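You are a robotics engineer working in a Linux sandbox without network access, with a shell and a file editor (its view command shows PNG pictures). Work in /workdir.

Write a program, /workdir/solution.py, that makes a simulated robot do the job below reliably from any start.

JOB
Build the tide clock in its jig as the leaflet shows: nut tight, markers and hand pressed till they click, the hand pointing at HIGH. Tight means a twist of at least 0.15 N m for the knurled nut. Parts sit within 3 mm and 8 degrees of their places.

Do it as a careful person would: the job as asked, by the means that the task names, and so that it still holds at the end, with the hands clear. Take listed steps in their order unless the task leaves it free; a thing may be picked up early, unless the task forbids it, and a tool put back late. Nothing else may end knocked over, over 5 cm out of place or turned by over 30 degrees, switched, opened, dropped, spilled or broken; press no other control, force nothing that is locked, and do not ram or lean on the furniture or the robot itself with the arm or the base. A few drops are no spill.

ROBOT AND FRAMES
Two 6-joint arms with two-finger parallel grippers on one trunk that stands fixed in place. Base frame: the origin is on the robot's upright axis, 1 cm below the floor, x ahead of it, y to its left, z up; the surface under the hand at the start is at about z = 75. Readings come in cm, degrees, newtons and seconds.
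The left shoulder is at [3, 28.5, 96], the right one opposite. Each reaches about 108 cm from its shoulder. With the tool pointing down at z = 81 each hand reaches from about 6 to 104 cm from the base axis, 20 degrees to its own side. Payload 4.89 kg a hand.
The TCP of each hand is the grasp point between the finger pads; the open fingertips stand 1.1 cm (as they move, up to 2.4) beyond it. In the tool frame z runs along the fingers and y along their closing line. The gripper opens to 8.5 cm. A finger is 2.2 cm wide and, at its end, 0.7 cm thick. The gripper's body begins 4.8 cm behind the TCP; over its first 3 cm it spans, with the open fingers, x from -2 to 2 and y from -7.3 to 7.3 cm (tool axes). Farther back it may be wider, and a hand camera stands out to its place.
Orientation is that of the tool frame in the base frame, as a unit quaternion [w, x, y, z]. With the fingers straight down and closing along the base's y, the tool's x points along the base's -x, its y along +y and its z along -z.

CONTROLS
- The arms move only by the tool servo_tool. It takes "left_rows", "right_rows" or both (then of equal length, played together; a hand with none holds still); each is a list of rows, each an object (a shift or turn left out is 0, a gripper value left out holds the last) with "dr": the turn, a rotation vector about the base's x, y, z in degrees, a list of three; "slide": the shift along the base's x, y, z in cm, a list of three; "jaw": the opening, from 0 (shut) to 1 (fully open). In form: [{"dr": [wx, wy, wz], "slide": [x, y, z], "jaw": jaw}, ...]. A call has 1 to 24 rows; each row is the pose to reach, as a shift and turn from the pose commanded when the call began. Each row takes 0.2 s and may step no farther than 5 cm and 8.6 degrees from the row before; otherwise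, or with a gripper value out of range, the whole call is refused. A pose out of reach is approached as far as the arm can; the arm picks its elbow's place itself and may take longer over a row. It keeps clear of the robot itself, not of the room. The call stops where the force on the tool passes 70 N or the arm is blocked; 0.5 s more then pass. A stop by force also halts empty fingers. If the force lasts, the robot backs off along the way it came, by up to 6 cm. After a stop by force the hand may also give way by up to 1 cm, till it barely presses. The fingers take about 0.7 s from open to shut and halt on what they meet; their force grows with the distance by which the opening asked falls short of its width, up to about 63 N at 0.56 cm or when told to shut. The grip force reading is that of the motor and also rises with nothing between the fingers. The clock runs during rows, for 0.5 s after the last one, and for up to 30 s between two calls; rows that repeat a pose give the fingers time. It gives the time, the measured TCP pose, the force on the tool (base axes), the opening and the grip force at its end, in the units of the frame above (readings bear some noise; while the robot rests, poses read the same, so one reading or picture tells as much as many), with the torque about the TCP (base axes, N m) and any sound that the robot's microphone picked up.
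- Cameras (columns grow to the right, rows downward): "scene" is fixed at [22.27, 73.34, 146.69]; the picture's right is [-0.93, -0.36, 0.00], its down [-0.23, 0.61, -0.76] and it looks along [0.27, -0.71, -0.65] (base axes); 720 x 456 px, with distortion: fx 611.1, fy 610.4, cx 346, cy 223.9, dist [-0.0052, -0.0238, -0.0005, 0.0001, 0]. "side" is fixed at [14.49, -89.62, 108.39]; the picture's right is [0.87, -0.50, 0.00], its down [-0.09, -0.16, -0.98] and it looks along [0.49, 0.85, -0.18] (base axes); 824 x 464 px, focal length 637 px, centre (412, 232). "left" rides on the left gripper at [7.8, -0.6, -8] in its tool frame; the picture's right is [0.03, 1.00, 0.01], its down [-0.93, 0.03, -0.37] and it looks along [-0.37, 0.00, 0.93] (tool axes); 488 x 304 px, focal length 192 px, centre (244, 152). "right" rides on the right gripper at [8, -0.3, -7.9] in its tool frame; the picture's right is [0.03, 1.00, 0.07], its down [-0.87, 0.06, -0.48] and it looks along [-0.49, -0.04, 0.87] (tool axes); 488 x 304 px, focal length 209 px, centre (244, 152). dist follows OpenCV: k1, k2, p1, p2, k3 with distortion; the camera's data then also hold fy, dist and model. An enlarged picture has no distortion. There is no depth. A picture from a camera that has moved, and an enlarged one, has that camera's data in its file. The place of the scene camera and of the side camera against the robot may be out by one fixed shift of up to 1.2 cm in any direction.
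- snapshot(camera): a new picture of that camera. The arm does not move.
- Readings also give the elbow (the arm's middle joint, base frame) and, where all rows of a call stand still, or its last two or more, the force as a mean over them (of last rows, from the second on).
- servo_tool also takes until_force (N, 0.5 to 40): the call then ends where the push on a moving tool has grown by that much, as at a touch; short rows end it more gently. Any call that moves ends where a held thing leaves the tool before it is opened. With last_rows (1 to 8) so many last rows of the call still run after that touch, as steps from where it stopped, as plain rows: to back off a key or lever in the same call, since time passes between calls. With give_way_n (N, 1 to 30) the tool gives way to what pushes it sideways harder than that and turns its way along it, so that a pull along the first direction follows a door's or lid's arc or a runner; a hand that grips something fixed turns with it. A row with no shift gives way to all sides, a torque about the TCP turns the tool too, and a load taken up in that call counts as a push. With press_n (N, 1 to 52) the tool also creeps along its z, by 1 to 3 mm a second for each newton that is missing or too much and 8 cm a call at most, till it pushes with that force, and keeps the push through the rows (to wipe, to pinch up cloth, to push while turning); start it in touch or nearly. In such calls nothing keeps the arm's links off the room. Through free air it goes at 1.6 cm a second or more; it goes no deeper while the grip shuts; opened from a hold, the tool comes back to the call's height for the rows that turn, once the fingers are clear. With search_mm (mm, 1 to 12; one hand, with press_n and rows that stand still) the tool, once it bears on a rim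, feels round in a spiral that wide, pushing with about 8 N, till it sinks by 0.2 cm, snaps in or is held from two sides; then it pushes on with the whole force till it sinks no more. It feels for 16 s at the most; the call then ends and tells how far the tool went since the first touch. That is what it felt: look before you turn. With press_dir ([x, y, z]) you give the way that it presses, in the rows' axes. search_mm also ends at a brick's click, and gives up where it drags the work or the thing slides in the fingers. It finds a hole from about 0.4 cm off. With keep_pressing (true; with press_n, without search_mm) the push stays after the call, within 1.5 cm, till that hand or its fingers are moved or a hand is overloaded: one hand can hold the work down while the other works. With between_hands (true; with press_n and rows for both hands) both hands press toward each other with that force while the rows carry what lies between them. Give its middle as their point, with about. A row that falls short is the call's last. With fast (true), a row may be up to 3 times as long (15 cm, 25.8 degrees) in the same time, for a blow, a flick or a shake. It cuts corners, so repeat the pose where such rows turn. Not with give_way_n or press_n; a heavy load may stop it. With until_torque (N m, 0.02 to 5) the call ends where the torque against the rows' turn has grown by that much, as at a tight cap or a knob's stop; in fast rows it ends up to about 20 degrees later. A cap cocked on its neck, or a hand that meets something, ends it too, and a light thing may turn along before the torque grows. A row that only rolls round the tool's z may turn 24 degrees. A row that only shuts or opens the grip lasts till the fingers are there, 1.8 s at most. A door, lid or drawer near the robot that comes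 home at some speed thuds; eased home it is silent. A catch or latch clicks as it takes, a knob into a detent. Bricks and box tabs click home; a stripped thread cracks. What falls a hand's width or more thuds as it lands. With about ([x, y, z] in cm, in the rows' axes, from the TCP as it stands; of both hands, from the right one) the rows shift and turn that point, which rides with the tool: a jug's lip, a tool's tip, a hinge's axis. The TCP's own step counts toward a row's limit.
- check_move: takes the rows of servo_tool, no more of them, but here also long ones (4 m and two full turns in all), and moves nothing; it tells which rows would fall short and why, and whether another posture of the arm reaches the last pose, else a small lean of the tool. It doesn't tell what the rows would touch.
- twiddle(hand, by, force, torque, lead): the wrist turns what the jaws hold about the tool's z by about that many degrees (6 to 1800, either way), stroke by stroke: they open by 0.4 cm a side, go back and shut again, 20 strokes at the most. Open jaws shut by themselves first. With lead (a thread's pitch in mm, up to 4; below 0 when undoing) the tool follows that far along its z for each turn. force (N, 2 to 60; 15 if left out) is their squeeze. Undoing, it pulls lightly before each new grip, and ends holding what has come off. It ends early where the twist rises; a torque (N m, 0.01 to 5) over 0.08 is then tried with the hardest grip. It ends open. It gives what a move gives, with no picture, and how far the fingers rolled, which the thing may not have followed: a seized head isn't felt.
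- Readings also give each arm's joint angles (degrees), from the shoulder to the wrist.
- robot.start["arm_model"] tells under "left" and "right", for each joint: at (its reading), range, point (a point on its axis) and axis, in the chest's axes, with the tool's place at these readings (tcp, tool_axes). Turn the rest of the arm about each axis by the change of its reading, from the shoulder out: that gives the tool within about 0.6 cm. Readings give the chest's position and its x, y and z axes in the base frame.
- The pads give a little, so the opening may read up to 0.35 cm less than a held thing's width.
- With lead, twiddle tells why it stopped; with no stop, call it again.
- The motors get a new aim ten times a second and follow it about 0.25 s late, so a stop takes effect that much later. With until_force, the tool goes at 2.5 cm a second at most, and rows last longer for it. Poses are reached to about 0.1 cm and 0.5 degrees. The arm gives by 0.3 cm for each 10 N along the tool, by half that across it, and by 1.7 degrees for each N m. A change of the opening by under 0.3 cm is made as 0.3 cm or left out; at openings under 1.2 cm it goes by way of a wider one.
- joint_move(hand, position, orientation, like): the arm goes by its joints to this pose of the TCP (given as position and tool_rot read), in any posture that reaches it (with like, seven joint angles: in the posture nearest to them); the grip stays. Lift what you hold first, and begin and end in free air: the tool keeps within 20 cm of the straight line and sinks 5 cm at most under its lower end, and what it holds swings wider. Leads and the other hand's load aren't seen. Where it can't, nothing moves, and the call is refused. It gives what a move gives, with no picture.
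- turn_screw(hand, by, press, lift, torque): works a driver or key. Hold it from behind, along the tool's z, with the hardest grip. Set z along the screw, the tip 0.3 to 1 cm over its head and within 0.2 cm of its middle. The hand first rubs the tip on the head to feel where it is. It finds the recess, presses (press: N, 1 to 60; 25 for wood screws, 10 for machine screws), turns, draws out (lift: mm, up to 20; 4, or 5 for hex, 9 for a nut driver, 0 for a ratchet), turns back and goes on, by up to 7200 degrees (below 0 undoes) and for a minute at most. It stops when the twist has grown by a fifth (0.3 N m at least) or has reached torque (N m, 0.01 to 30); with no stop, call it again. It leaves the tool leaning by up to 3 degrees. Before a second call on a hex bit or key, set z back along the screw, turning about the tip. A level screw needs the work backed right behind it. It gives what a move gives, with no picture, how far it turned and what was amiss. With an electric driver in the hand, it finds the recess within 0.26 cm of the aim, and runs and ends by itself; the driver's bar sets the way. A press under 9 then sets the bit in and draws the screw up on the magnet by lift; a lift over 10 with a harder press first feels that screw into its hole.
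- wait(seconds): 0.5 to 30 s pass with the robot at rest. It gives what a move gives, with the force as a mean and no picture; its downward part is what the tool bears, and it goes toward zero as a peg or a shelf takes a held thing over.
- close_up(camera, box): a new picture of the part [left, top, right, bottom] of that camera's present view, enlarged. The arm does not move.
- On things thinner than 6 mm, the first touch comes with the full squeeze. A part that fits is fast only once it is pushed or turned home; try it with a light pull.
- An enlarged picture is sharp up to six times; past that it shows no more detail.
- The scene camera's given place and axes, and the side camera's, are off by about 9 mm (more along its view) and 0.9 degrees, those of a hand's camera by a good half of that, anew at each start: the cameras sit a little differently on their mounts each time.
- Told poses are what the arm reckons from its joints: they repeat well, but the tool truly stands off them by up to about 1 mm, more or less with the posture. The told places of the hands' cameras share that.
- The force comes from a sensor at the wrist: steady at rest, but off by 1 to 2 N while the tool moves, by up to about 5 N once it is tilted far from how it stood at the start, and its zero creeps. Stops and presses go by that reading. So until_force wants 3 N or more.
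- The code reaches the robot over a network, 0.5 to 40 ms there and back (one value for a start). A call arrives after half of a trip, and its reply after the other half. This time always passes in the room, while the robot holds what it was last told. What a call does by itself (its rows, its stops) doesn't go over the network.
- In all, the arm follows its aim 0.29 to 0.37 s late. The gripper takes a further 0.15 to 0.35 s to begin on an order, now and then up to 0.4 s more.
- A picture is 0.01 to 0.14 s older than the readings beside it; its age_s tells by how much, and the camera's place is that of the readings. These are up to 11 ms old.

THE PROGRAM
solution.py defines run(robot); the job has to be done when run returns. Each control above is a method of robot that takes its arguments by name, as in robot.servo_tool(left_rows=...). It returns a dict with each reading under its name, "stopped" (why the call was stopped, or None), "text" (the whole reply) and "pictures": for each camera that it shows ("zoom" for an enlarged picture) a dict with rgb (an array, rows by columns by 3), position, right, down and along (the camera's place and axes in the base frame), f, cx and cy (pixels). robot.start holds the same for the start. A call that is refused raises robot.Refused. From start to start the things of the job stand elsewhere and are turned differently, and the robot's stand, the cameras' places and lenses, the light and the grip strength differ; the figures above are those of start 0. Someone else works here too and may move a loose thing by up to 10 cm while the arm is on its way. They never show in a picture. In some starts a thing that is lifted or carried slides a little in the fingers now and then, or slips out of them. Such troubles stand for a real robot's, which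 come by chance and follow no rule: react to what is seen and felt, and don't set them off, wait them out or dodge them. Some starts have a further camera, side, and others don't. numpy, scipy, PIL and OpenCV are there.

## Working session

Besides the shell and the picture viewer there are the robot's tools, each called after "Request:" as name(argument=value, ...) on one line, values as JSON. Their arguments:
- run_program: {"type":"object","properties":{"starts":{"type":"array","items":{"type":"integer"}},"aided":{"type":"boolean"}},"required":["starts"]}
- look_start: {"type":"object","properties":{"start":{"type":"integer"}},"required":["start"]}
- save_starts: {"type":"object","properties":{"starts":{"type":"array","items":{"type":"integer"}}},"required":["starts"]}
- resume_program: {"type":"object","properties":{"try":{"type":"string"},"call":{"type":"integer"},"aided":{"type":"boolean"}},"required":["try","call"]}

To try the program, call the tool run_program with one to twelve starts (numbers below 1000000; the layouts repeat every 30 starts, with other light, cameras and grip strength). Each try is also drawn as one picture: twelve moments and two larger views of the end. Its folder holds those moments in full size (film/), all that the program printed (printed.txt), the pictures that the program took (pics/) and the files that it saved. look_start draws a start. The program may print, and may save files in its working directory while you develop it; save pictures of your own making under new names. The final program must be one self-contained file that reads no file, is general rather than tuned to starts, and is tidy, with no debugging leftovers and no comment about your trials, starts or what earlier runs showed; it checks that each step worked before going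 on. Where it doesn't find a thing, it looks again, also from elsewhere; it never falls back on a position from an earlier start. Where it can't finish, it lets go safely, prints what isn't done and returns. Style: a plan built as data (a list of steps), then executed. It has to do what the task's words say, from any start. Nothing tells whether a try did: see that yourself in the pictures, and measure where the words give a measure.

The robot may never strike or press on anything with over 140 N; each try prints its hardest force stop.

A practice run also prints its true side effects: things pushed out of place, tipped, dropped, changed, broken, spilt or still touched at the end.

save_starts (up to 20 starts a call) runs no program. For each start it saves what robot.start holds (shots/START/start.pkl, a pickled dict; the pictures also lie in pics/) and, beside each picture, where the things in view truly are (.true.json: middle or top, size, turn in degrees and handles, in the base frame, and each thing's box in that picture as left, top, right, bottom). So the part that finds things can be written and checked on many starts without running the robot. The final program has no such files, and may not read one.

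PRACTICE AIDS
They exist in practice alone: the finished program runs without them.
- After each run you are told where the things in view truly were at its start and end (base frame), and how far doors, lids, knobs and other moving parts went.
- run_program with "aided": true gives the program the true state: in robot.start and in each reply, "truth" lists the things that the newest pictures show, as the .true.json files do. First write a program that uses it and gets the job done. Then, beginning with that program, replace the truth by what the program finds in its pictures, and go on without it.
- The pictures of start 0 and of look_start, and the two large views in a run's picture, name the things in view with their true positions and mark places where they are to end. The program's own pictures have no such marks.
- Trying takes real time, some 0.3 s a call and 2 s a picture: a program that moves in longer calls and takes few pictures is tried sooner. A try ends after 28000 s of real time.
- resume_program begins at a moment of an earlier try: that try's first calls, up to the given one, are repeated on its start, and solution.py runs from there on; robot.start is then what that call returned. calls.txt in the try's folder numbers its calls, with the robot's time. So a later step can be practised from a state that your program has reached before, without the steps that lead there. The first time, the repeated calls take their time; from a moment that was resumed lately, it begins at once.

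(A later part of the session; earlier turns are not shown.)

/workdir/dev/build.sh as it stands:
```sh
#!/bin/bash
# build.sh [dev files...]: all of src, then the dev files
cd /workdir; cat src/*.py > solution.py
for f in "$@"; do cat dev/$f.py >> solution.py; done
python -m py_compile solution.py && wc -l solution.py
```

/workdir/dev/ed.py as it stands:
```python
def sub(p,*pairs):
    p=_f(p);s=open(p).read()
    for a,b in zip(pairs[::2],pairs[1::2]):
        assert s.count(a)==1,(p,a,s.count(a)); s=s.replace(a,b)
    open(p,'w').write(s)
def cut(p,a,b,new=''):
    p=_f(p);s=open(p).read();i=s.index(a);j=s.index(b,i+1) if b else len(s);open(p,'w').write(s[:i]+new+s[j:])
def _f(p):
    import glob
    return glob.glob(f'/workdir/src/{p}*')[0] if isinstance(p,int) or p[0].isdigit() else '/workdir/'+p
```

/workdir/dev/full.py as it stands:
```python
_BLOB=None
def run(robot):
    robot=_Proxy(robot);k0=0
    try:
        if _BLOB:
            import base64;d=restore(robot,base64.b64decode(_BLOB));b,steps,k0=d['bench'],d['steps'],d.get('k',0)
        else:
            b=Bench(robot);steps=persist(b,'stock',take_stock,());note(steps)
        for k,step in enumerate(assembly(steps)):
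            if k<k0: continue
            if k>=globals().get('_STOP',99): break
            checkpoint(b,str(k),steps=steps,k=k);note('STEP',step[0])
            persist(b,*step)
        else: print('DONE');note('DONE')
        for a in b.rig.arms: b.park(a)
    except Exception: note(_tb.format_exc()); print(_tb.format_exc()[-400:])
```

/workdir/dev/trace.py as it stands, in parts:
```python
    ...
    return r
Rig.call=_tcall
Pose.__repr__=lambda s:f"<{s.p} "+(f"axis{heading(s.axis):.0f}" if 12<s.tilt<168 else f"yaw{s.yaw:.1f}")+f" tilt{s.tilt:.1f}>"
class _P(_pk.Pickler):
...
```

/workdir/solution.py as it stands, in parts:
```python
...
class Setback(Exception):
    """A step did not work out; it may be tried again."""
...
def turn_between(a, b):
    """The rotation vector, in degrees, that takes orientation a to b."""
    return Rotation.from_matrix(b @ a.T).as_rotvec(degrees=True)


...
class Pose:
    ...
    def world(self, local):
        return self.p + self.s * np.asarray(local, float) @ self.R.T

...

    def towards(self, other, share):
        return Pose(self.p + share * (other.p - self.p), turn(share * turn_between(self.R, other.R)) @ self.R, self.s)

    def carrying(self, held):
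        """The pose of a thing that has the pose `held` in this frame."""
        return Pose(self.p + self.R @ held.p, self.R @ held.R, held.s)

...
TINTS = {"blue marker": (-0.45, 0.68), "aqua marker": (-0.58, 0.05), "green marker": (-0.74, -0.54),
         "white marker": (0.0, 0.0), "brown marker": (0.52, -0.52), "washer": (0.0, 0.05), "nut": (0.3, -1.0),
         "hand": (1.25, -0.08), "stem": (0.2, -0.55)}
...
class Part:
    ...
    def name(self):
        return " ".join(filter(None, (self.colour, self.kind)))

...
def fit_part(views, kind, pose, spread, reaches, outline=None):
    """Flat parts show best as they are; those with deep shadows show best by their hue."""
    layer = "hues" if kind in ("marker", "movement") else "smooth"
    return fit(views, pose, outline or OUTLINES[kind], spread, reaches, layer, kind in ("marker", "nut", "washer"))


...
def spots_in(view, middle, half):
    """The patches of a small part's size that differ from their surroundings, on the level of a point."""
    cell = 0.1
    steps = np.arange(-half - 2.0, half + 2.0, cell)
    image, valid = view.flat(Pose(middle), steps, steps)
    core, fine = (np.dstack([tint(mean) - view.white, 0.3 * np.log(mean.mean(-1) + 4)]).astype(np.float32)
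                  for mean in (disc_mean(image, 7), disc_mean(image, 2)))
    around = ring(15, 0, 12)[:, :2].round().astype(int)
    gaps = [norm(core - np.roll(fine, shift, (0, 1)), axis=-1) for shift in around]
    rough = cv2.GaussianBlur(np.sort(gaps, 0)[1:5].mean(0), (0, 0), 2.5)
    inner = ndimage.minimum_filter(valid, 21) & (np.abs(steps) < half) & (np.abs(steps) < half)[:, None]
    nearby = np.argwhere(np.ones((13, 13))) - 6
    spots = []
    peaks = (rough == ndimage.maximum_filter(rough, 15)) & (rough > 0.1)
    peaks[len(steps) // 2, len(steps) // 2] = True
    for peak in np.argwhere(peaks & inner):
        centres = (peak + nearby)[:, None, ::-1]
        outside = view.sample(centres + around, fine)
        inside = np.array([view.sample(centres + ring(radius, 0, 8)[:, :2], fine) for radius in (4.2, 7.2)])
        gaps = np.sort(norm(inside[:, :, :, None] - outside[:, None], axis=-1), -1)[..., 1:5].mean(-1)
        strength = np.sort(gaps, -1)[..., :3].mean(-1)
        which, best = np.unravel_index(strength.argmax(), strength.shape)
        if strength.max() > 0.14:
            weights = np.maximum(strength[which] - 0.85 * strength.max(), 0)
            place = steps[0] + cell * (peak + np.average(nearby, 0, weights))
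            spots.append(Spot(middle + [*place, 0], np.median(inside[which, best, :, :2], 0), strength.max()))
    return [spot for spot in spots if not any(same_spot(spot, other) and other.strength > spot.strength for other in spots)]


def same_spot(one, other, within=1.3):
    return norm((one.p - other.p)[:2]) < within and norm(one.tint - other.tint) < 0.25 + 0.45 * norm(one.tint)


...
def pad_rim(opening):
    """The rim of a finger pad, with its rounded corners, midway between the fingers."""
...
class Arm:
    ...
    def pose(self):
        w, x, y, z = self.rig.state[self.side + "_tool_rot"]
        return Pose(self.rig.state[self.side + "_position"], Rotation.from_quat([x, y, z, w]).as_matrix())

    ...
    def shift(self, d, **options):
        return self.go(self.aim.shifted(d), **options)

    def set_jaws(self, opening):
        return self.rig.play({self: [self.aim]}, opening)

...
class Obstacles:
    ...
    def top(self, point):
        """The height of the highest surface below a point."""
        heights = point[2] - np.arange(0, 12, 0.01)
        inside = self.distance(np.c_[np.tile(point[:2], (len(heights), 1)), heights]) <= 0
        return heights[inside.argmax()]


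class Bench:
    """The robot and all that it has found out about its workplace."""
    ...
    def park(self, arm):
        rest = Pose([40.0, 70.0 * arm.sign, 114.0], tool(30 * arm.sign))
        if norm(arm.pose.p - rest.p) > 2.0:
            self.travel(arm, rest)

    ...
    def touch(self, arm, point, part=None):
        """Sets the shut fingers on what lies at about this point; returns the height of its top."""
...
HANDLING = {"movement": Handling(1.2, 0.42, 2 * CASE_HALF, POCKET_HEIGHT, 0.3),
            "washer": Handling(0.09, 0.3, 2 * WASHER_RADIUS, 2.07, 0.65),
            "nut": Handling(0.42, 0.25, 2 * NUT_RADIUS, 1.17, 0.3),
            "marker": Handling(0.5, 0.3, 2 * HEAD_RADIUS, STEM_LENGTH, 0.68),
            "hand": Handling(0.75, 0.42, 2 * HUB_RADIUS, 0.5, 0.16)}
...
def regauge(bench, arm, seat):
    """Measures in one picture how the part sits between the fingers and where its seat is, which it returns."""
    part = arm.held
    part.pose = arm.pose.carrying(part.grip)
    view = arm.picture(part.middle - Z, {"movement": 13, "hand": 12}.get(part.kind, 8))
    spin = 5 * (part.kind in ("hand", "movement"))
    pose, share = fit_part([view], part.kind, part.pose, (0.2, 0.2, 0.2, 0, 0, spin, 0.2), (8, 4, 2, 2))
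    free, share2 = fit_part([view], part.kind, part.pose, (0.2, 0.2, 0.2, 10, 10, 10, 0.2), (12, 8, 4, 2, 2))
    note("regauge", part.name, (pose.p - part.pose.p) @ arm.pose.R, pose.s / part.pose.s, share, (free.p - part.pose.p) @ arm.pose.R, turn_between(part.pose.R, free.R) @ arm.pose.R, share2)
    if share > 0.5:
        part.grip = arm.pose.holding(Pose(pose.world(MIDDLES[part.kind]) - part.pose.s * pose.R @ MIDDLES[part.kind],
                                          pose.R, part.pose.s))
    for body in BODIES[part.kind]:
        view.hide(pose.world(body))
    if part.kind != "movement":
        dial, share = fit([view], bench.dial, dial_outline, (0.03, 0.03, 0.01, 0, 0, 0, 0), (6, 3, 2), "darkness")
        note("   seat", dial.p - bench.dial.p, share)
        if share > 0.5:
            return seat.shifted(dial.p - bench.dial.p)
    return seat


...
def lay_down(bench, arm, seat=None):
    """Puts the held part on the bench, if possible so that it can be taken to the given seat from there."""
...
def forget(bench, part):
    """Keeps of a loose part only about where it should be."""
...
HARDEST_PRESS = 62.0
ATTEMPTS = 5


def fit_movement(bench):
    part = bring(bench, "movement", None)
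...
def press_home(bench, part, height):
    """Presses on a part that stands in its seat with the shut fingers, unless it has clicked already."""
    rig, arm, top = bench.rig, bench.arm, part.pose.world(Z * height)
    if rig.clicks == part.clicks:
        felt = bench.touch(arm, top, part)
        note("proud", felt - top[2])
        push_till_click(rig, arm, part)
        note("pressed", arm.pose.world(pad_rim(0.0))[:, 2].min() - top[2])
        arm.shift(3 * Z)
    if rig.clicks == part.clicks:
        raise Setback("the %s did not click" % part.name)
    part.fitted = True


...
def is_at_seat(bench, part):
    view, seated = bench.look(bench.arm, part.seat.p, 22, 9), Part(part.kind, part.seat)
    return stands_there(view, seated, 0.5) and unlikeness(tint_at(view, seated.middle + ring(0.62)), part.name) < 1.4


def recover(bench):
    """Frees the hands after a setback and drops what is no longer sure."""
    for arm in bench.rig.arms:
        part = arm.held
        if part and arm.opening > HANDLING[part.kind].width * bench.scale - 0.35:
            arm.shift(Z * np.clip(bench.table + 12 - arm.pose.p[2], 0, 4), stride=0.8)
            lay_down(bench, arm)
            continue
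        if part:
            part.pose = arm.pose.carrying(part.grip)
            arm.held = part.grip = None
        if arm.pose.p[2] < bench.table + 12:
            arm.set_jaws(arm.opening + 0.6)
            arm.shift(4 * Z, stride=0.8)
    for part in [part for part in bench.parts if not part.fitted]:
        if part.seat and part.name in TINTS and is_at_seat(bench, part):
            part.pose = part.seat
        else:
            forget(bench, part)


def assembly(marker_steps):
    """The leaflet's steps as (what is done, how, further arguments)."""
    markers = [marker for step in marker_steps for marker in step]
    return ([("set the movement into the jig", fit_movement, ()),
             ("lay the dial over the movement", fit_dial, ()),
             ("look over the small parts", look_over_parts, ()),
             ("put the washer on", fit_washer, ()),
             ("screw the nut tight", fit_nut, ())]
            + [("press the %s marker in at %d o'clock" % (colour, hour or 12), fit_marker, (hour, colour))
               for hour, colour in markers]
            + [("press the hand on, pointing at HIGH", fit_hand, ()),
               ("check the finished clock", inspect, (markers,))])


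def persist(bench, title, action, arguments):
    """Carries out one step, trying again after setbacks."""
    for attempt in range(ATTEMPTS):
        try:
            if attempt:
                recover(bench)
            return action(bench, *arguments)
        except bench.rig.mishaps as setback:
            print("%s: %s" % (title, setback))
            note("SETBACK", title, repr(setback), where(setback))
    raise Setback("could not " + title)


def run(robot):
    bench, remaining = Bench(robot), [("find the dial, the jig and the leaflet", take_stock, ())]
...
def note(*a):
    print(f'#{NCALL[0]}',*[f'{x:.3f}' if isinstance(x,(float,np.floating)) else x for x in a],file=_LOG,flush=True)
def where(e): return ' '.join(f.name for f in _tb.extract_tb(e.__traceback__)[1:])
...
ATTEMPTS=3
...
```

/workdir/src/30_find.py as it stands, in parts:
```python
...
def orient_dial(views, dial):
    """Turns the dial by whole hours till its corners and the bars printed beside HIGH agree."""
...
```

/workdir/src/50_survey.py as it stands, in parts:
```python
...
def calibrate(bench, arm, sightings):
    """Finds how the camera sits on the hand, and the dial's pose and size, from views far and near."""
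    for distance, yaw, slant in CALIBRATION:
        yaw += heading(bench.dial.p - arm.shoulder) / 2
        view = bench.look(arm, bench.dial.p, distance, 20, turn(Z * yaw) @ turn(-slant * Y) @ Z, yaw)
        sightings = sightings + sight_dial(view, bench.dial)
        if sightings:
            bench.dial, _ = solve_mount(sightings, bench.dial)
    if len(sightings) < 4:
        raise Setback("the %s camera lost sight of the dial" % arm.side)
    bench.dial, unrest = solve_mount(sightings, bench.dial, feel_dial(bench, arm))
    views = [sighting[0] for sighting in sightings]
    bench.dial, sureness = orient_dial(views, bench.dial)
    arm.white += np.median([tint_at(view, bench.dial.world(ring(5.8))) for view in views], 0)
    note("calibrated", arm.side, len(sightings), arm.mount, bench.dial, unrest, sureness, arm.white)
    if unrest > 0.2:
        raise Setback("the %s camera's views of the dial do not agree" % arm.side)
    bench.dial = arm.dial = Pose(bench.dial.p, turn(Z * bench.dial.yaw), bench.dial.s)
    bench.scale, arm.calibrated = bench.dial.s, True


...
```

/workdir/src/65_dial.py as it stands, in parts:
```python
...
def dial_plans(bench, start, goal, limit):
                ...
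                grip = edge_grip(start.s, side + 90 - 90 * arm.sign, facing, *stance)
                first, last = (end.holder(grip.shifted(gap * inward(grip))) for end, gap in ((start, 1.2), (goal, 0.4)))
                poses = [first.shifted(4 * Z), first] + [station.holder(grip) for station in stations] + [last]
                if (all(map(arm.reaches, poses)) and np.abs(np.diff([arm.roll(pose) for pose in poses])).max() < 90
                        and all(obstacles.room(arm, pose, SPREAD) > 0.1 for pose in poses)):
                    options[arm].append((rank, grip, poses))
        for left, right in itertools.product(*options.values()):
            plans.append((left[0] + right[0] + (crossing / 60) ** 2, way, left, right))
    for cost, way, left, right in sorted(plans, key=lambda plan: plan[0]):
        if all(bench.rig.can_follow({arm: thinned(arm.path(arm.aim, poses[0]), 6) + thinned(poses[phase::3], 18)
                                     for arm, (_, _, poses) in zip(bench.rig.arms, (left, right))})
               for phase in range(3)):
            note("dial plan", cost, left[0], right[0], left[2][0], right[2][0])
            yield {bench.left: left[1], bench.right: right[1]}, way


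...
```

```bash
cd /workdir && cat src/20_view.py src/30_find.py; python -c "import pyflakes" ; python -c "import pycodestyle"
```

```text
# ---------------------------------------------------------------- pictures


class View:
    """A picture with its camera; `mount` corrects its told place and axes, `white` is its tint of grey."""

    def __init__(self, picture, mount=None, white=0.0):
        self.rgb = np.asarray(picture["rgb"], np.float32)
        self.told = Pose(picture["position"], Rotation.from_matrix(
            np.array([picture["right"], picture["down"], picture["along"]]).T).as_matrix())
        self.f = float(picture["f"])
        self.centre = np.array([picture["cx"], picture["cy"]], float) - 0.5
        self.size = np.array(self.rgb.shape[1::-1])
        self.mount, self.white = np.zeros(6) if mount is None else mount, white
        self.hidden = np.zeros(self.rgb.shape[:2], np.uint8)
        self.smooth = cv2.GaussianBlur(self.rgb, (0, 0), 0.8)

    @property
    def camera(self):
        return self.told.carrying(Pose(self.mount[:3], turn(self.mount[3:])))

    def hues(self):
        """The picture with its colours stressed over its shading."""
        logs = np.log(self.smooth + 10.0)
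        return 80.0 * (logs - 0.5 * logs.mean(-1, keepdims=True))

    def darkness(self):
        return -self.smooth.mean(-1)

    def reduced(self, factor):
        """The same view with fewer pixels."""
        size = self.size // factor
        rgb, hidden = (cv2.resize(image[:size[1] * factor, :size[0] * factor], size, interpolation=cv2.INTER_AREA)
                       for image in (self.rgb, self.hidden))
        cx, cy = (self.centre + 0.5) / factor
        view = View(dict(zip(("right", "down", "along"), self.told.R.T), position=self.told.p,
                         rgb=rgb, f=self.f / factor, cx=cx, cy=cy), self.mount, self.white)
        view.hidden = hidden
        return view

    def project(self, points):
        c = self.camera.local(points)
        return self.centre + self.f * c[..., :2] / np.maximum(c[..., 2:], 0.5)

    def rays(self, uv):
        d = (np.asarray(uv, float) - self.centre) / self.f
        return unit(np.concatenate([d, np.ones_like(d[..., :1])], -1) @ self.camera.R.T)

    def on_plane(self, uv, point, normal=Z):
        eye, rays = self.camera.p, self.rays(uv)
        return eye + rays * (np.dot(point - eye, normal) / (rays @ normal))[..., None]

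    def pixels_per_cm(self, point):
        return self.f / max(self.camera.local(point)[2], 1.0)

    def hide(self, points, margin=2):
        """Marks what the convex body with these corners covers."""
        hull = cv2.convexHull(np.clip(self.project(points), -2e4, 2e4).round().astype(np.int32))
        cv2.fillConvexPoly(self.hidden, hull, 1)
        cv2.polylines(self.hidden, [hull], True, 1, 2 * margin + 1)

    def shows(self, uv):
        inside = ((uv > 1) & (uv < self.size - 2)).all(-1)
        ij = np.clip(np.nan_to_num(uv), 0, self.size - 1).round().astype(int)
        return inside & (self.hidden[ij[..., 1], ij[..., 0]] == 0)

    def sample(self, uv, image=None):
        image = self.smooth if image is None else image
        grid = np.asarray(uv, np.float32).reshape(-1, uv.shape[-2], 2)
        out = cv2.remap(image, grid, None, cv2.INTER_LINEAR, borderMode=cv2.BORDER_REPLICATE)
        return out.reshape(uv.shape[:-1] + image.shape[2:])

    def flat(self, frame, xs, ys):
        """The picture laid onto the x-y plane of a frame (rows along x), and where it is valid."""
        grid = np.stack(np.broadcast_arrays(xs[:, None], ys[None, :], 0.0), -1)
        uv = self.project(frame.world(grid))
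        return self.sample(uv), self.shows(uv)

    def edges(self, uv, normals, reach, image=None):
        """The distance along each normal to the strongest colour edge, and its strength.

        With a one-channel image, only a fall of its value along the normal counts.
        """
        steps = np.arange(-reach - 2, reach + 2.1, 0.5)
        line = uv[:, None] + steps[None, :, None] * normals[:, None]
        along = (normals[:, ::-1] * [1, -1])[:, None]
        values = sum(self.sample(line + k * along, image) for k in (-1.5, 0, 1.5)) / 3
        fall = contrast(values[:, :-4] - values[:, 4:])
        steps = steps[2:-2]
        best = (fall * np.exp(-0.4 * (steps / reach) ** 2))[:, 1:-1].argmax(1) + 1
        rows = np.arange(len(uv))
        before, peak, after = (fall[rows, best + k] for k in (-1, 0, 1))
        shift = np.clip(0.25 * (after - before) / np.maximum(2 * peak - before - after, 1e-6), -0.5, 0.5)
        offset = steps[best] + shift
        found = self.shows(uv + offset[:, None] * normals) & (np.abs(offset) <= reach)
        return offset, np.maximum(peak, 0) * found


def path_edge(view, pose, corners, spacing=5.0, closed=True):
    """Points along a line of a thing, with the picture's normals.

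    For a loop that runs anticlockwise as the camera sees it, they point outward.
    """
    a = np.asarray(corners, float)
    b = np.roll(a, -1, 0)
    if not closed:
        a, b = a[:-1], b[:-1]
    run = view.project(pose.world(b)) - view.project(pose.world(a))
    length = np.r_[0, np.cumsum(norm(run, axis=1))]
    count = int(np.clip(length[-1] / spacing, 12 if closed else 3, 240))
    at = (np.arange(count) + 0.5) * length[-1] / count
    k = np.clip(np.searchsorted(length, at) - 1, 0, len(a) - 1)
    share = ((at - length[k]) / np.maximum(length[k + 1] - length[k], 1e-9))[:, None]
    return a[k] + share * (b[k] - a[k]), unit(run[k][:, ::-1] * [-1, 1])


def hull_of(view, pose, body):
    """The corners of a convex body that make up its outline in the picture."""
    uv = view.project(pose.world(body)).astype(np.float32)
    return body[cv2.convexHull(uv, clockwise=True, returnPoints=False)[:, 0]]


def depth_in(view, pose, body, uv):
    """How many pixels inside the outline of a convex body these pixels lie."""
    a = view.project(pose.world(hull_of(view, pose, body)))
    normals = unit((np.roll(a, -1, 0) - a)[:, ::-1] * [-1, 1])
    return ((a * normals).sum(1) - uv @ normals.T).min(-1)


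def silhouette(view, pose, bodies, spacing=4.0):
    """The outer outline of several convex bodies, as a list of edges."""
    edges = []
    for body in bodies:
        local, normals = path_edge(view, pose, hull_of(view, pose, body), spacing)
        uv = view.project(pose.world(local))
        keep = np.ones(len(uv), bool)
        for other in bodies:
            if other is not body:
                keep &= depth_in(view, pose, other, uv) < -1.5
        edges.append((local[keep], normals[keep]))
    return edges


def settle(residual, spread, start=None, rounds=4):
    """Robust least squares; `spread` is each unknown's prior deviation (0: fixed)."""
    spread = np.asarray(spread, float)
    free = np.flatnonzero(spread)
    x = np.zeros(len(spread)) if start is None else start.copy()
    for _ in range(rounds):
        r = residual(x)
        J = np.stack([(residual(x + 1e-4 * np.eye(len(x))[i]) - r) * 1e4 for i in free], 1)
        w = 1 / (1 + r ** 2) ** 1.5
        prior = 1 / spread[free] ** 2
        x[free] -= np.linalg.solve(J.T @ (J * w[:, None]) + np.diag(prior), J.T @ (w * r) + prior * x[free])
    return x


def fit(views, pose, outline, spread, reaches=(8, 4, 2, 2), layer="smooth", is_round=False):
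    """Draws a thing's outline onto the edges in the pictures.

    `spread` bounds the seven changes of Pose.nudged; a round thing is not spun about its
    axis. Returns the pose and the share of the visible outline that lies on an edge.
    """
    def nudged(d):
        return pose.nudged(np.r_[d[:3], d[3:6] - is_round * pose.axis * (pose.axis @ d[3:6]), d[6]])

    x, share = np.zeros(7), 0.0
    for reach in reaches:
        now, matches, total = nudged(x), [], 0
        for view in views:
            local, normals = (np.vstack(part) for part in zip(*outline(view, now)))
            uv = view.project(now.world(local))
            seen = view.shows(uv)
            if not seen.any():
                continue
            local, normals, uv = local[seen], normals[seen], uv[seen]
            offset, strength = view.edges(uv, normals, reach, getattr(view, layer))
            ok = strength > 4.5
            total += len(ok)
            matches.append((view, local[ok], normals[ok], (uv + offset[:, None] * normals)[ok]))
        if sum(len(m[1]) for m in matches) < 8:
            return now, 0.0

        def misses(d, matches=matches):
            moved = nudged(d)
            return np.concatenate([((v.project(moved.world(local)) - to) * n).sum(1) for v, local, n, to in matches])

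        tolerance = max(1.0, reach / 2)
        x = settle(lambda d: misses(d) / tolerance, spread, x, 3)
        share = (np.abs(misses(x)) < max(1.2, 0.04 * views[0].pixels_per_cm(pose.p))).sum() / total
    return nudged(x), share


def snap(view, pose, outline, reach, layer="smooth"):
    """Slides a thing level, by up to `reach` cm, to where its outline meets the most edges."""
    local, normals = (np.vstack(part) for part in zip(*outline(view, pose)))
    uv = view.project(pose.world(local))
    keep = np.flatnonzero(view.shows(uv))
    if len(keep) < 8:
        return pose, 0.0
    keep = keep[::1 + len(keep) // 160]
    best, pixels = np.zeros(2), reach * view.pixels_per_cm(pose.p)
    stride = max(1.0, pixels / 20)
    for span, step in ((pixels, stride), (stride, 0.75)):
        steps = np.arange(-(span // step), span // step + 1) * step
        shifts = best + box(steps, steps, (0,))[:, :2]
        score = edginess(view, uv[keep] + shifts[:, None], normals[keep] * max(1.0, 0.7 * step), layer)
        best = shifts[score.argmax()]
    return Pose(view.on_plane(view.project(pose.p) + best, pose.p), pose.R, pose.s), score.max()


def edginess(view, uv, across, layer):
    """How strongly the colour changes across each row of outline pixels."""
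    image = getattr(view, layer)
    return np.sqrt(np.clip(contrast(view.sample(uv - across, image) - view.sample(uv + across, image)), 0, 60)).mean(1)


def evidence(views, pose, outline, layer):
    """How well the whole outline is borne out by the pictures."""
    scores = []
    for view in views:
        local, normals = (np.vstack(part) for part in zip(*outline(view, pose)))
        uv = view.project(pose.world(local))
        seen = view.shows(uv)
        scores.append(edginess(view, uv[None, seen], 1.2 * normals[seen], layer)[0] if seen.any() else 0.0)
    return np.mean(scores)


def meeting_point(views, points):
    """Where the lines from the cameras through these points come closest."""
    rays = [unit(point - view.camera.p) for view, point in zip(views, points)]
    across = [1.001 * np.eye(3) - np.outer(ray, ray) for ray in rays]
    return np.linalg.solve(sum(across), sum(a @ point for a, point in zip(across, points)))


def contrast(fall):
    """The strength of colour differences; one-channel differences keep their sign."""
    if fall.ndim < 3:
        return fall
    grey = fall.mean(-1, keepdims=True)
    return np.sqrt(grey[..., 0] ** 2 + 3 * ((fall - grey) ** 2).sum(-1))


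def tint(rgb):
    """The logarithms of red and of blue over green."""
    logs = np.log(np.asarray(rgb, np.float32) + 4.0)
    return logs[..., [0, 2]] - logs[..., [1]]


def chroma(shade):
    """A tint as a complex number: its angle is the hue, its length the depth of the colour."""
    rgb = np.insert(np.exp(shade), 1, 1.0, axis=-1)
    return rgb @ np.exp(2j * np.pi * np.arange(3) / 3) / rgb.max(-1)


def square(half, z=0.0):
    return np.array([[-half, -half, z], [half, -half, z], [half, half, z], [-half, half, z]])


# ---------------------------------------------------------------- finding the large things

BENCH_X, BENCH_Y = (15.0, 108.0), (-66.0, 66.0)


def dial_outline(view, pose):
    return [path_edge(view, pose, ring(HOLE, -0.08, 24, hole), 3.0) for hole in DIAL_HOLES]


def face_outline(view, pose):
    return dial_outline(view, pose) + silhouette(view, pose, [DIAL_BODY], 4.0)


def jig_outline(view, pose):
    edges = silhouette(view, pose, [JIG_BOARD], 5.0)
    edges += [path_edge(view, pose, ring(0.385, 0.0, 24, screw), 3.0) for screw in JIG_SCREWS]
    for half in (POCKET_INNER, POCKET_OUTER):
        wall = np.vstack([[half, POCKET_GAP, POCKET_HEIGHT], np.roll(square(half, POCKET_HEIGHT), 2, 0),
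                          [half, -POCKET_GAP, POCKET_HEIGHT]])
        edges.append(path_edge(view, pose, wall, 5.0, closed=False))
    return edges


def rack_outline(view, pose):
    block = square(1.0) * [RACK_DEEP, RACK_WIDE, 0]
    tray = [[x, y, TRAY_TOP] for x, y in ((-RACK_DEEP - 1, RACK_WIDE), (TRAY_END, RACK_WIDE),
                                          (TRAY_END, -RACK_WIDE), (-RACK_DEEP - 1, -RACK_WIDE))]
    return [path_edge(view, pose, block), path_edge(view, pose, tray, closed=False)]


def plan_outline(view, pose):
    return [path_edge(view, pose, square(PLAN_HALF) + PLAN_MIDDLE, 2.0)]


def leaflet_outline(view, pose):
    return [path_edge(view, pose, SHEET[::-1], 6.0)] + plan_outline(view, pose)


def dark_spots(view, z):
    """The places of round dark spots of a hole's size on a level at this height."""
    xs, ys = np.arange(*BENCH_X, 0.12), np.arange(*BENCH_Y, 0.12)
    image, valid = view.flat(Pose(Z * z), xs, ys)
    grey = image.mean(-1)
    around = cv2.morphologyEx(grey, cv2.MORPH_CLOSE, cv2.getStructuringElement(cv2.MORPH_ELLIPSE, (15, 15)))
    _, _, stats, centres = cv2.connectedComponentsWithStats(((grey < 0.68 * around) & valid).astype(np.uint8))
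    wide, high, area = stats[:, 2], stats[:, 3], stats[:, 4]
    ok = (area > 10) & (area < 100) & (area > 0.55 * wide * high) & (np.abs(np.log(wide / high)) < 0.6)
    return np.c_[xs[0] + 0.12 * centres[ok, 1], ys[0] + 0.12 * centres[ok, 0], np.full(ok.sum(), z)]


def spot_dial(views, z):
    """The dial's rough pose from its ring of holes, but for its turn by whole hours."""
    spots = np.vstack([dark_spots(view, z) for view in views])
    flat = spots[:, 0] + 1j * spots[:, 1]
    hours = np.exp(1j * np.arange(12) * np.pi / 6)
    most, found = 6.5, None
    for centre in flat:
        near = flat[np.abs(np.abs(flat - centre) / DIAL_RING - 1) < 0.2] - centre
        for arm in near:
            score = np.exp(-(np.abs(arm * hours[:, None] - near).min(1) / 0.5) ** 2).sum()
            if score > most:
                most = score
                found = Pose([centre.real, centre.imag, z], turn(Z * np.angle(arm, True)), abs(arm) / DIAL_RING)
    return found


def ink(views, dial, points):
    """How far each point, from 0 to 1, differs in brightness from the dial's face."""
    total, count = np.full(len(points), 0.005), np.full(len(points), 0.01)
    for view in views:
        uv, face = view.project(points), view.project(dial.world(ring(5.8, 0, 90)))
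        red, blank = (np.log(view.sample(pixels)[:, 0] + 1) for pixels in (uv, face))
        total += view.shows(uv) * np.clip(np.abs(red - np.median(blank)) / 0.4, 0, 1)
        count += view.shows(uv)
    return total / count


def orient_dial(views, dial):
    """Turns the dial by whole hours till its corners and the bars printed beside HIGH agree."""
    across = np.r_[np.linspace(5.9, 8.0, 8), -np.linspace(5.9, 8.0, 8)]
    bars, blank = box((7.2, 8.1), across, (0,)), box((6.3, -6.3, -7.2, -8.1), across, (0,))
    trials = [dial.spun(30 * k) for k in range(12)]
    scores = [ink(views, dial, trial.world(bars)).mean() - 2 * ink(views, dial, trial.world(blank)).mean()
              for trial in trials]
    return trials[np.argmax(scores)], max(scores) - sorted(scores)[-2]


def fit_dial_face(views, dial):
    """The dial's pose near a guess, however it leans, and the share of its outline that is seen."""
    middle = meeting_point(views, [snap(view, dial, face_outline, 1.6)[0].p for view in views])
    fits = []
    for lean in np.vstack([np.zeros(3), ring(7, 0, 6), ring(15, 0, 12)]):
        guess = Pose(middle, turn(lean) @ dial.R, dial.s)
        fits.append(fit(views, guess, face_outline, (1, 1, 0.5, 3, 3, 4, 0), (8, 6, 4, 2, 2)))
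        if fits[-1][1] > 0.65:
            break
    return max(fits, key=lambda found: found[1])


def fit_leaflet(views, guess):
    """The leaflet's pose somewhere beside a guess, and the share of its outline that is seen."""
    fits = []
    for yaw, aside in itertools.product((0, -5, 5, -12, 12), (0, -8, 8, -16, 16)):
        rough = Pose(guess.world(aside * Y), turn(Z * yaw) @ guess.R)
        rough, _ = snap(views[int(aside > 0)], rough, leaflet_outline, 7.0, "darkness")
        fits.append(fit(views, rough, leaflet_outline, (3, 3, 0.2, 1, 1, 6, 0.02), (12, 6, 3, 2), "darkness"))
        if fits[-1][1] > 0.9:
            break
    return max(fits, key=lambda found: found[1])


def best_rectangles(inside, outside, cell, halves, yaws, count=3):
    """The best (score, row, column, yaw) of rectangles that hold `inside` and are ringed by `outside`."""
    n = int((np.hypot(*halves) + 2.5) / cell)
    grid = np.stack(np.mgrid[-n:n + 1, -n:n + 1], -1) * cell
    scores = []
    for yaw in yaws:
        beyond = (np.abs(grid @ turn(Z * yaw)[:2, :2]) - halves).max(-1)
        core = (beyond < 0) * (1.0 + 3.0 * (beyond > -1.5))
        rim = 1.0 * ((beyond > 0) & (beyond < 1.5))
        scores.append(sum(cv2.filter2D(image.astype(np.float32), -1, kernel / kernel.sum(),
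                                       borderType=cv2.BORDER_CONSTANT)
                          for image, kernel in ((inside, core), (outside, rim))))
    top, which = np.max(scores, 0), np.argmax(scores, 0)
    found = []
    for _ in range(count):
        i, j = np.unravel_index(top.argmax(), top.shape)
        found.append((top[i, j], i, j, yaws[which[i, j]]))
        cv2.circle(top, (int(j), int(i)), int(min(halves) / cell), -9.0, -1)
    return found


def bench_tint(image, valid):
    """The tint of the green bench top: the commonest greenish one."""
    tints = tint(image[valid])
    counts, reds, blues = np.histogram2d(tints[:, 0], tints[:, 1], 40, [[-0.9, -0.08], [-0.7, 0.15]])
    i, j = np.unravel_index(ndimage.gaussian_filter(counts, 1.5, mode="constant").argmax(), counts.shape)
    return np.array([reds[i:i + 2].mean(), blues[j:j + 2].mean()])


def spot_slabs(view, z, halves, wooden):
    """Rough poses of wooden or else black rectangles of this size on the bench, the likeliest first."""
    cell = 0.3
    xs, ys = np.arange(*BENCH_X, cell), np.arange(*BENCH_Y, cell)
    image, valid = view.flat(Pose(Z * z), xs, ys)
    off, grey = tint(image) - bench_tint(image, valid), image.mean(-1)
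    green = ramp(norm(off, axis=-1), 0.24, 0.14) * valid
    if wooden:
        alike = ramp(off[..., 0] - off[..., 1], 0.3, 0.45) * (off[..., 0] < 1.0) * valid
    else:
        alike = (1 - green) * ramp(grey / np.average(grey, weights=green + 1e-9), 1.3, 0.9) * valid
        alike *= ramp(norm(tint(image) - view.white, axis=-1), 0.45, 0.3)
    yaws = np.arange(0, 90 if halves[0] == halves[1] else 180, 3)
    found = best_rectangles(alike - green, 0.5 * (green - alike), cell, np.array(halves), yaws)
    return [Pose([xs[i], ys[j], z], turn(Z * yaw)) for score, i, j, yaw in found if score > 0.6]


def spot_scrap_tray(view, ground):
    """The pose and body of the red scrap tray to the right of this frame on the bench, or None."""
    cell = 0.3
    xs, ys = np.arange(-22.0, 26.0, cell), np.arange(-76.0, -30.0, cell)
    image, valid = view.flat(ground.shifted(0.7 * SCRAP_HEIGHT * Z), xs, ys)
    colour = chroma(tint(image) - view.white)
    red = (np.abs(colour) > 0.45) & (np.abs(np.angle(colour, True) + 5) < 30) & valid
    red = cv2.morphologyEx(red.astype(np.uint8), cv2.MORPH_OPEN, np.ones((4, 4), np.uint8))
    outlines = cv2.findContours(red.T.copy(), cv2.RETR_EXTERNAL, cv2.CHAIN_APPROX_NONE)[0]
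    patch = max(outlines, key=cv2.contourArea, default=None)
    if patch is None or cv2.contourArea(patch) * cell ** 2 < 30:
        return None
    (i, j), sides, yaw = cv2.minAreaRect(patch)
    deep, wide = np.array(sides) * cell / 2 + 0.6
    return (ground.carrying(Pose([xs[0] + cell * i, ys[0] + cell * j, 0], turn(Z * yaw))),
            box((-deep, deep), (-wide, wide), (0, SCRAP_HEIGHT)))


def ramp(value, zero, one):
    return np.clip((value - zero) / (one - zero), 0, 1)


def quarter_turns(pose):
    return [pose.spun(angle) for angle in (0, 90, 180, 270)]


def locate(views, guesses, outline, reach, layer="smooth"):
    """The best fit of an upright thing from several guesses, and the share of its outline that is seen."""
    fits = [fit(views, snap(views[0], guess, outline, reach, layer)[0], outline,
                (2, 2, 1, 0, 0, 8, 0.004), (12, 6, 3, 2, 2), layer) for guess in guesses]
    return max(fits, key=lambda found: evidence(views, found[0], outline, layer))


def solve_mount(sightings, dial, felt=None):
    """Corrects a hand camera's mount, in place, from its views of the dial; returns the dial's pose.

    Each sighting is a view with the holes it shows and their pixels. Every view may
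    be off by a small shift of its own, as the arm's reckoning is. `felt` is a point of
    the dial's face that the fingers have touched.
    """
    mount = sightings[0][0].mount

    def misses(x):
        mount[:] = x[:6]
        pose = dial.nudged(x[6:13])
        seen = [(view.project(pose.world(holes) + shift) - uv).ravel()
                for (view, holes, uv), shift in zip(sightings, x[13:].reshape(-1, 3))]
        return np.concatenate(seen + [[0.0 if felt is None else 30 * pose.local(felt)[2]]])

    spread = np.r_[0.5, 0.5, 1.2, 0.5, 0.5, 0.5, 3, 3, 3, 0.1, 0.1, 5, 0.1, np.full(3 * len(sightings), 0.04)]
    start = np.r_[mount, np.zeros(len(spread) - 6)]
    x = least_squares(lambda x: np.r_[misses(x) / 0.4, x / spread], start, x_scale=spread).x
    misses(x)
    return dial.nudged(x[6:13]), np.abs(x[13:]).max()

Traceback (most recent call last):
  File "<string>", line 1, in <module>
    import pyflakes
ModuleNotFoundError: No module named 'pyflakes'
Traceback (most recent call last):
  File "<string>", line 1, in <module>
    import pycodestyle
ModuleNotFoundError: No module named 'pycodestyle'
```

```bash
cd /workdir/dev && python - <<'E'
from ed import *
sub(60,'''    free, share2 = fit_part([view], part.kind, part.pose, (0.2, 0.2, 0.2, 10, 10, 10, 0.2), (12, 8, 4, 2, 2))
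''','',''', share, (free.p - part.pose.p) @ arm.pose.R, turn_between(part.pose.R, free.R) @ arm.pose.R, share2)''',', share)')
sub(70,'''        felt = bench.touch(arm, top, part)
        note("proud", felt - top[2])
''','''        bench.touch(arm, top, part)
        note("proud", arm.pose.world(pad_rim(0.0))[:, 2].min() - top[2])
''')
cut(70,'def recover','def assembly','''def free_hand(bench, arm):
    """Lays down what the hand carries, or else opens it and lifts it off the work."""
    part = arm.held
    if part and arm.opening > HANDLING[part.kind].width * bench.scale - 0.35:
        arm.shift(Z * np.clip(bench.table + 12 - arm.pose.p[2], 0, 4), stride=0.8)
        lay_down(bench, arm)
        return
    if part:
        part.pose = arm.pose.carrying(part.grip)
        arm.held = part.grip = None
    if arm.pose.p[2] < bench.table + 12:
        arm.set_jaws(arm.opening + 0.6)
        arm.shift(4 * Z, stride=0.8)


def recover(bench):
    """Frees the hands after a setback and drops what is no longer sure."""
    for arm in bench.rig.arms:
        free_hand(bench, arm)
    for part in [part for part in bench.parts if not part.fitted]:
        if part.seat and part.name in TINTS and is_at_seat(bench, part):
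            part.pose = part.seat
        else:
            forget(bench, part)


''')
cut(80,'def run',None,'''def stand_down(bench):
    """Lets go of everything and takes both hands away from the work."""
    for action, arm in itertools.product((free_hand, Bench.park), bench.rig.arms):
        try:
            action(bench, arm)
        except bench.rig.mishaps as setback:
            print("While standing down: %s" % setback)


def run(robot):
    bench = Bench(robot)
    plan = [Step("read the leaflet", take_stock, ())] + assembly([])
    try:
        plan = assembly(persist(bench, plan[0]))
        while plan:
            persist(bench, plan[0])
            plan.pop(0)
        print("The tide clock is built.")
    except Setback as setback:
        print("Stopped: %s. Not done: %s." % (setback, "; ".join(step.title for step in plan)))
    finally:
        stand_down(bench)
''')
cut(70,'def assembly',None,'''def assembly(marker_steps):
    """The leaflet's steps in their order."""
    markers = [marker for step in marker_steps for marker in step]
    return [Step("set the movement into the jig", fit_movement),
            Step("lay the dial over the movement", fit_dial),
            Step("look over the small parts", look_over_parts),
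            Step("put the washer on", fit_washer),
            Step("screw the nut tight", fit_nut),
            *(Step("press the %s marker in at %d o'clock" % (colour, hour or 12), fit_marker, (hour, colour))
              for hour, colour in markers),
            Step("press the hand on, pointing at HIGH", fit_hand),
            Step("check the finished clock", inspect, (markers,))]


def persist(bench, step):
    """Carries out one step, trying again after setbacks."""
    for attempt in range(ATTEMPTS):
        try:
            if attempt:
                recover(bench)
            return step.action(bench, *step.arguments)
        except bench.rig.mishaps as setback:
            print("%s: %s" % (step.title, setback))
            note("SETBACK", step.title, repr(setback), where(setback))
    raise Setback("could not " + step.title)


''')
sub(70,'ATTEMPTS = 5\n','''ATTEMPTS = 5

Step = collections.namedtuple("Step", "title action arguments", defaults=[()])
''')
sub(80,'''[Step("read the leaflet", take_stock, ())] + assembly([])''','''[Step("find the dial, the jig and the leaflet", take_stock), Step("build the clock", None)]''')
sub('dev/full.py',"persist(b,'stock',take_stock,())","persist(b,Step('stock',take_stock))","persist(b,*step)","persist(b,step)",
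"""        for a in b.rig.arms: b.park(a)
    except Exception: note(_tb.format_exc()); print(_tb.format_exc()[-400:])""","""    except Exception: note(_tb.format_exc()); print(_tb.format_exc()[-100:])
    stand_down(b)""")
sub(35,'''    return [spot for spot in spots if not any(same_spot(spot, other) and other.strength > spot.strength for other in spots)]''',
'''    return [spot for spot in spots
            if not any(same_spot(spot, other) and other.strength > spot.strength for other in spots)]''')
E
cat > final.py <<'E'
"""Builds solution.py from src without the note() statements, and lints it."""
import ast,glob,re,collections,builtins
src=''.join(open(f).read() for f in sorted(glob.glob('/workdir/src/*.py')))
drop=set()
for n in ast.walk(ast.parse(src)):
    if isinstance(n,ast.Expr) and isinstance(n.value,ast.Call) and getattr(n.value.func,'id','')=='note': drop|=set(range(n.lineno,n.end_lineno+1))
out=''.join(l for i,l in enumerate(src.splitlines(True),1) if i not in drop)
open('/workdir/solution.py','w').write(out)
t=ast.parse(out)
for i,l in enumerate(out.split('\n'),1):
    if len(l)>120 or l!=l.rstrip(): print('long/trailing',i)
words=collections.Counter(re.findall(r'[A-Za-z_]\w*',out))
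defined=set(dir(builtins))
for n in ast.walk(t):
    if isinstance(n,(ast.FunctionDef,ast.ClassDef)):
        defined.add(n.name)
        if words[n.name]<2 and n.name!='run': print('unused def',n.name)
    if isinstance(n,ast.Name) and isinstance(n.ctx,ast.Store): defined.add(n.id)
    if isinstance(n,ast.arg): defined.add(n.arg)
    if isinstance(n,ast.alias): defined.add(n.asname or n.name)
    if isinstance(n,ast.ExceptHandler): defined.add(n.name)
    if isinstance(n,ast.FunctionDef):
        st={m.id for m in ast.walk(n) if isinstance(m,ast.Name) and isinstance(m.ctx,ast.Store)}|{a.arg for a in n.args.args}
        ld={m.id for m in ast.walk(n) if isinstance(m,ast.Name) and isinstance(m.ctx,ast.Load)}
        if st-ld-{'_','self'}: print('unused local',n.name,st-ld-{'_','self'})
loads={m.id for m in ast.walk(t) if isinstance(m,ast.Name) and isinstance(m.ctx,ast.Load)}
attrs={m.attr for m in ast.walk(t) if isinstance(m,ast.Attribute) and isinstance(m.ctx,ast.Load)}
print('undefined',loads-defined)
for n in t.body:
    if isinstance(n,ast.Assign): print(*[f'unused const {m.id}\n' for g in n.targets for m in ast.walk(g) if isinstance(m,ast.Name) and m.id not in loads],end='')
    if isinstance(n,ast.FunctionDef) and n.name not in loads: print('unused',n.name)
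    if isinstance(n,ast.ClassDef): print(*[f'unused method {m.name}\n' for m in n.body if isinstance(m,ast.FunctionDef) and m.name not in attrs and m.name[0]!='_'],end='')
print({m.attr for m in ast.walk(t) if isinstance(m,ast.Attribute) and isinstance(m.ctx,ast.Store)}-attrs, out.count('\n'),'lines')
E
python final.py
```

```text
unused local calibrate {'sureness'}
unused local dial_plans {'cost'}
undefined set()
unused method hues
 unused method darkness
unused method torque
set() 2252 lines
```

```bash
cd /workdir/dev && python - <<'E'
from ed import *
sub(50,"bench.dial, sureness = orient_dial(views, bench.dial)","bench.dial, _ = orient_dial(views, bench.dial)","unrest, sureness, arm.white","unrest, _, arm.white")
sub(65,"for cost, way, left, right in sorted","for _, way, left, right in sorted",'note("dial plan", cost,','note("dial plan", _,')
cut(40,'''    @property
    def torque''','''    @property
    def opening''')
sub('dev/trace.py','Rig.call=_tcall','Rig.call=_tcall\nArm.torque=property(lambda s:np.array(s.rig.state[s.side+"_ft_torque"],float))')
E
python final.py; cd ..; dev/build.sh trace full
```

```text
undefined set()
unused method hues
 unused method darkness
set() 2248 lines
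2343 solution.py
```

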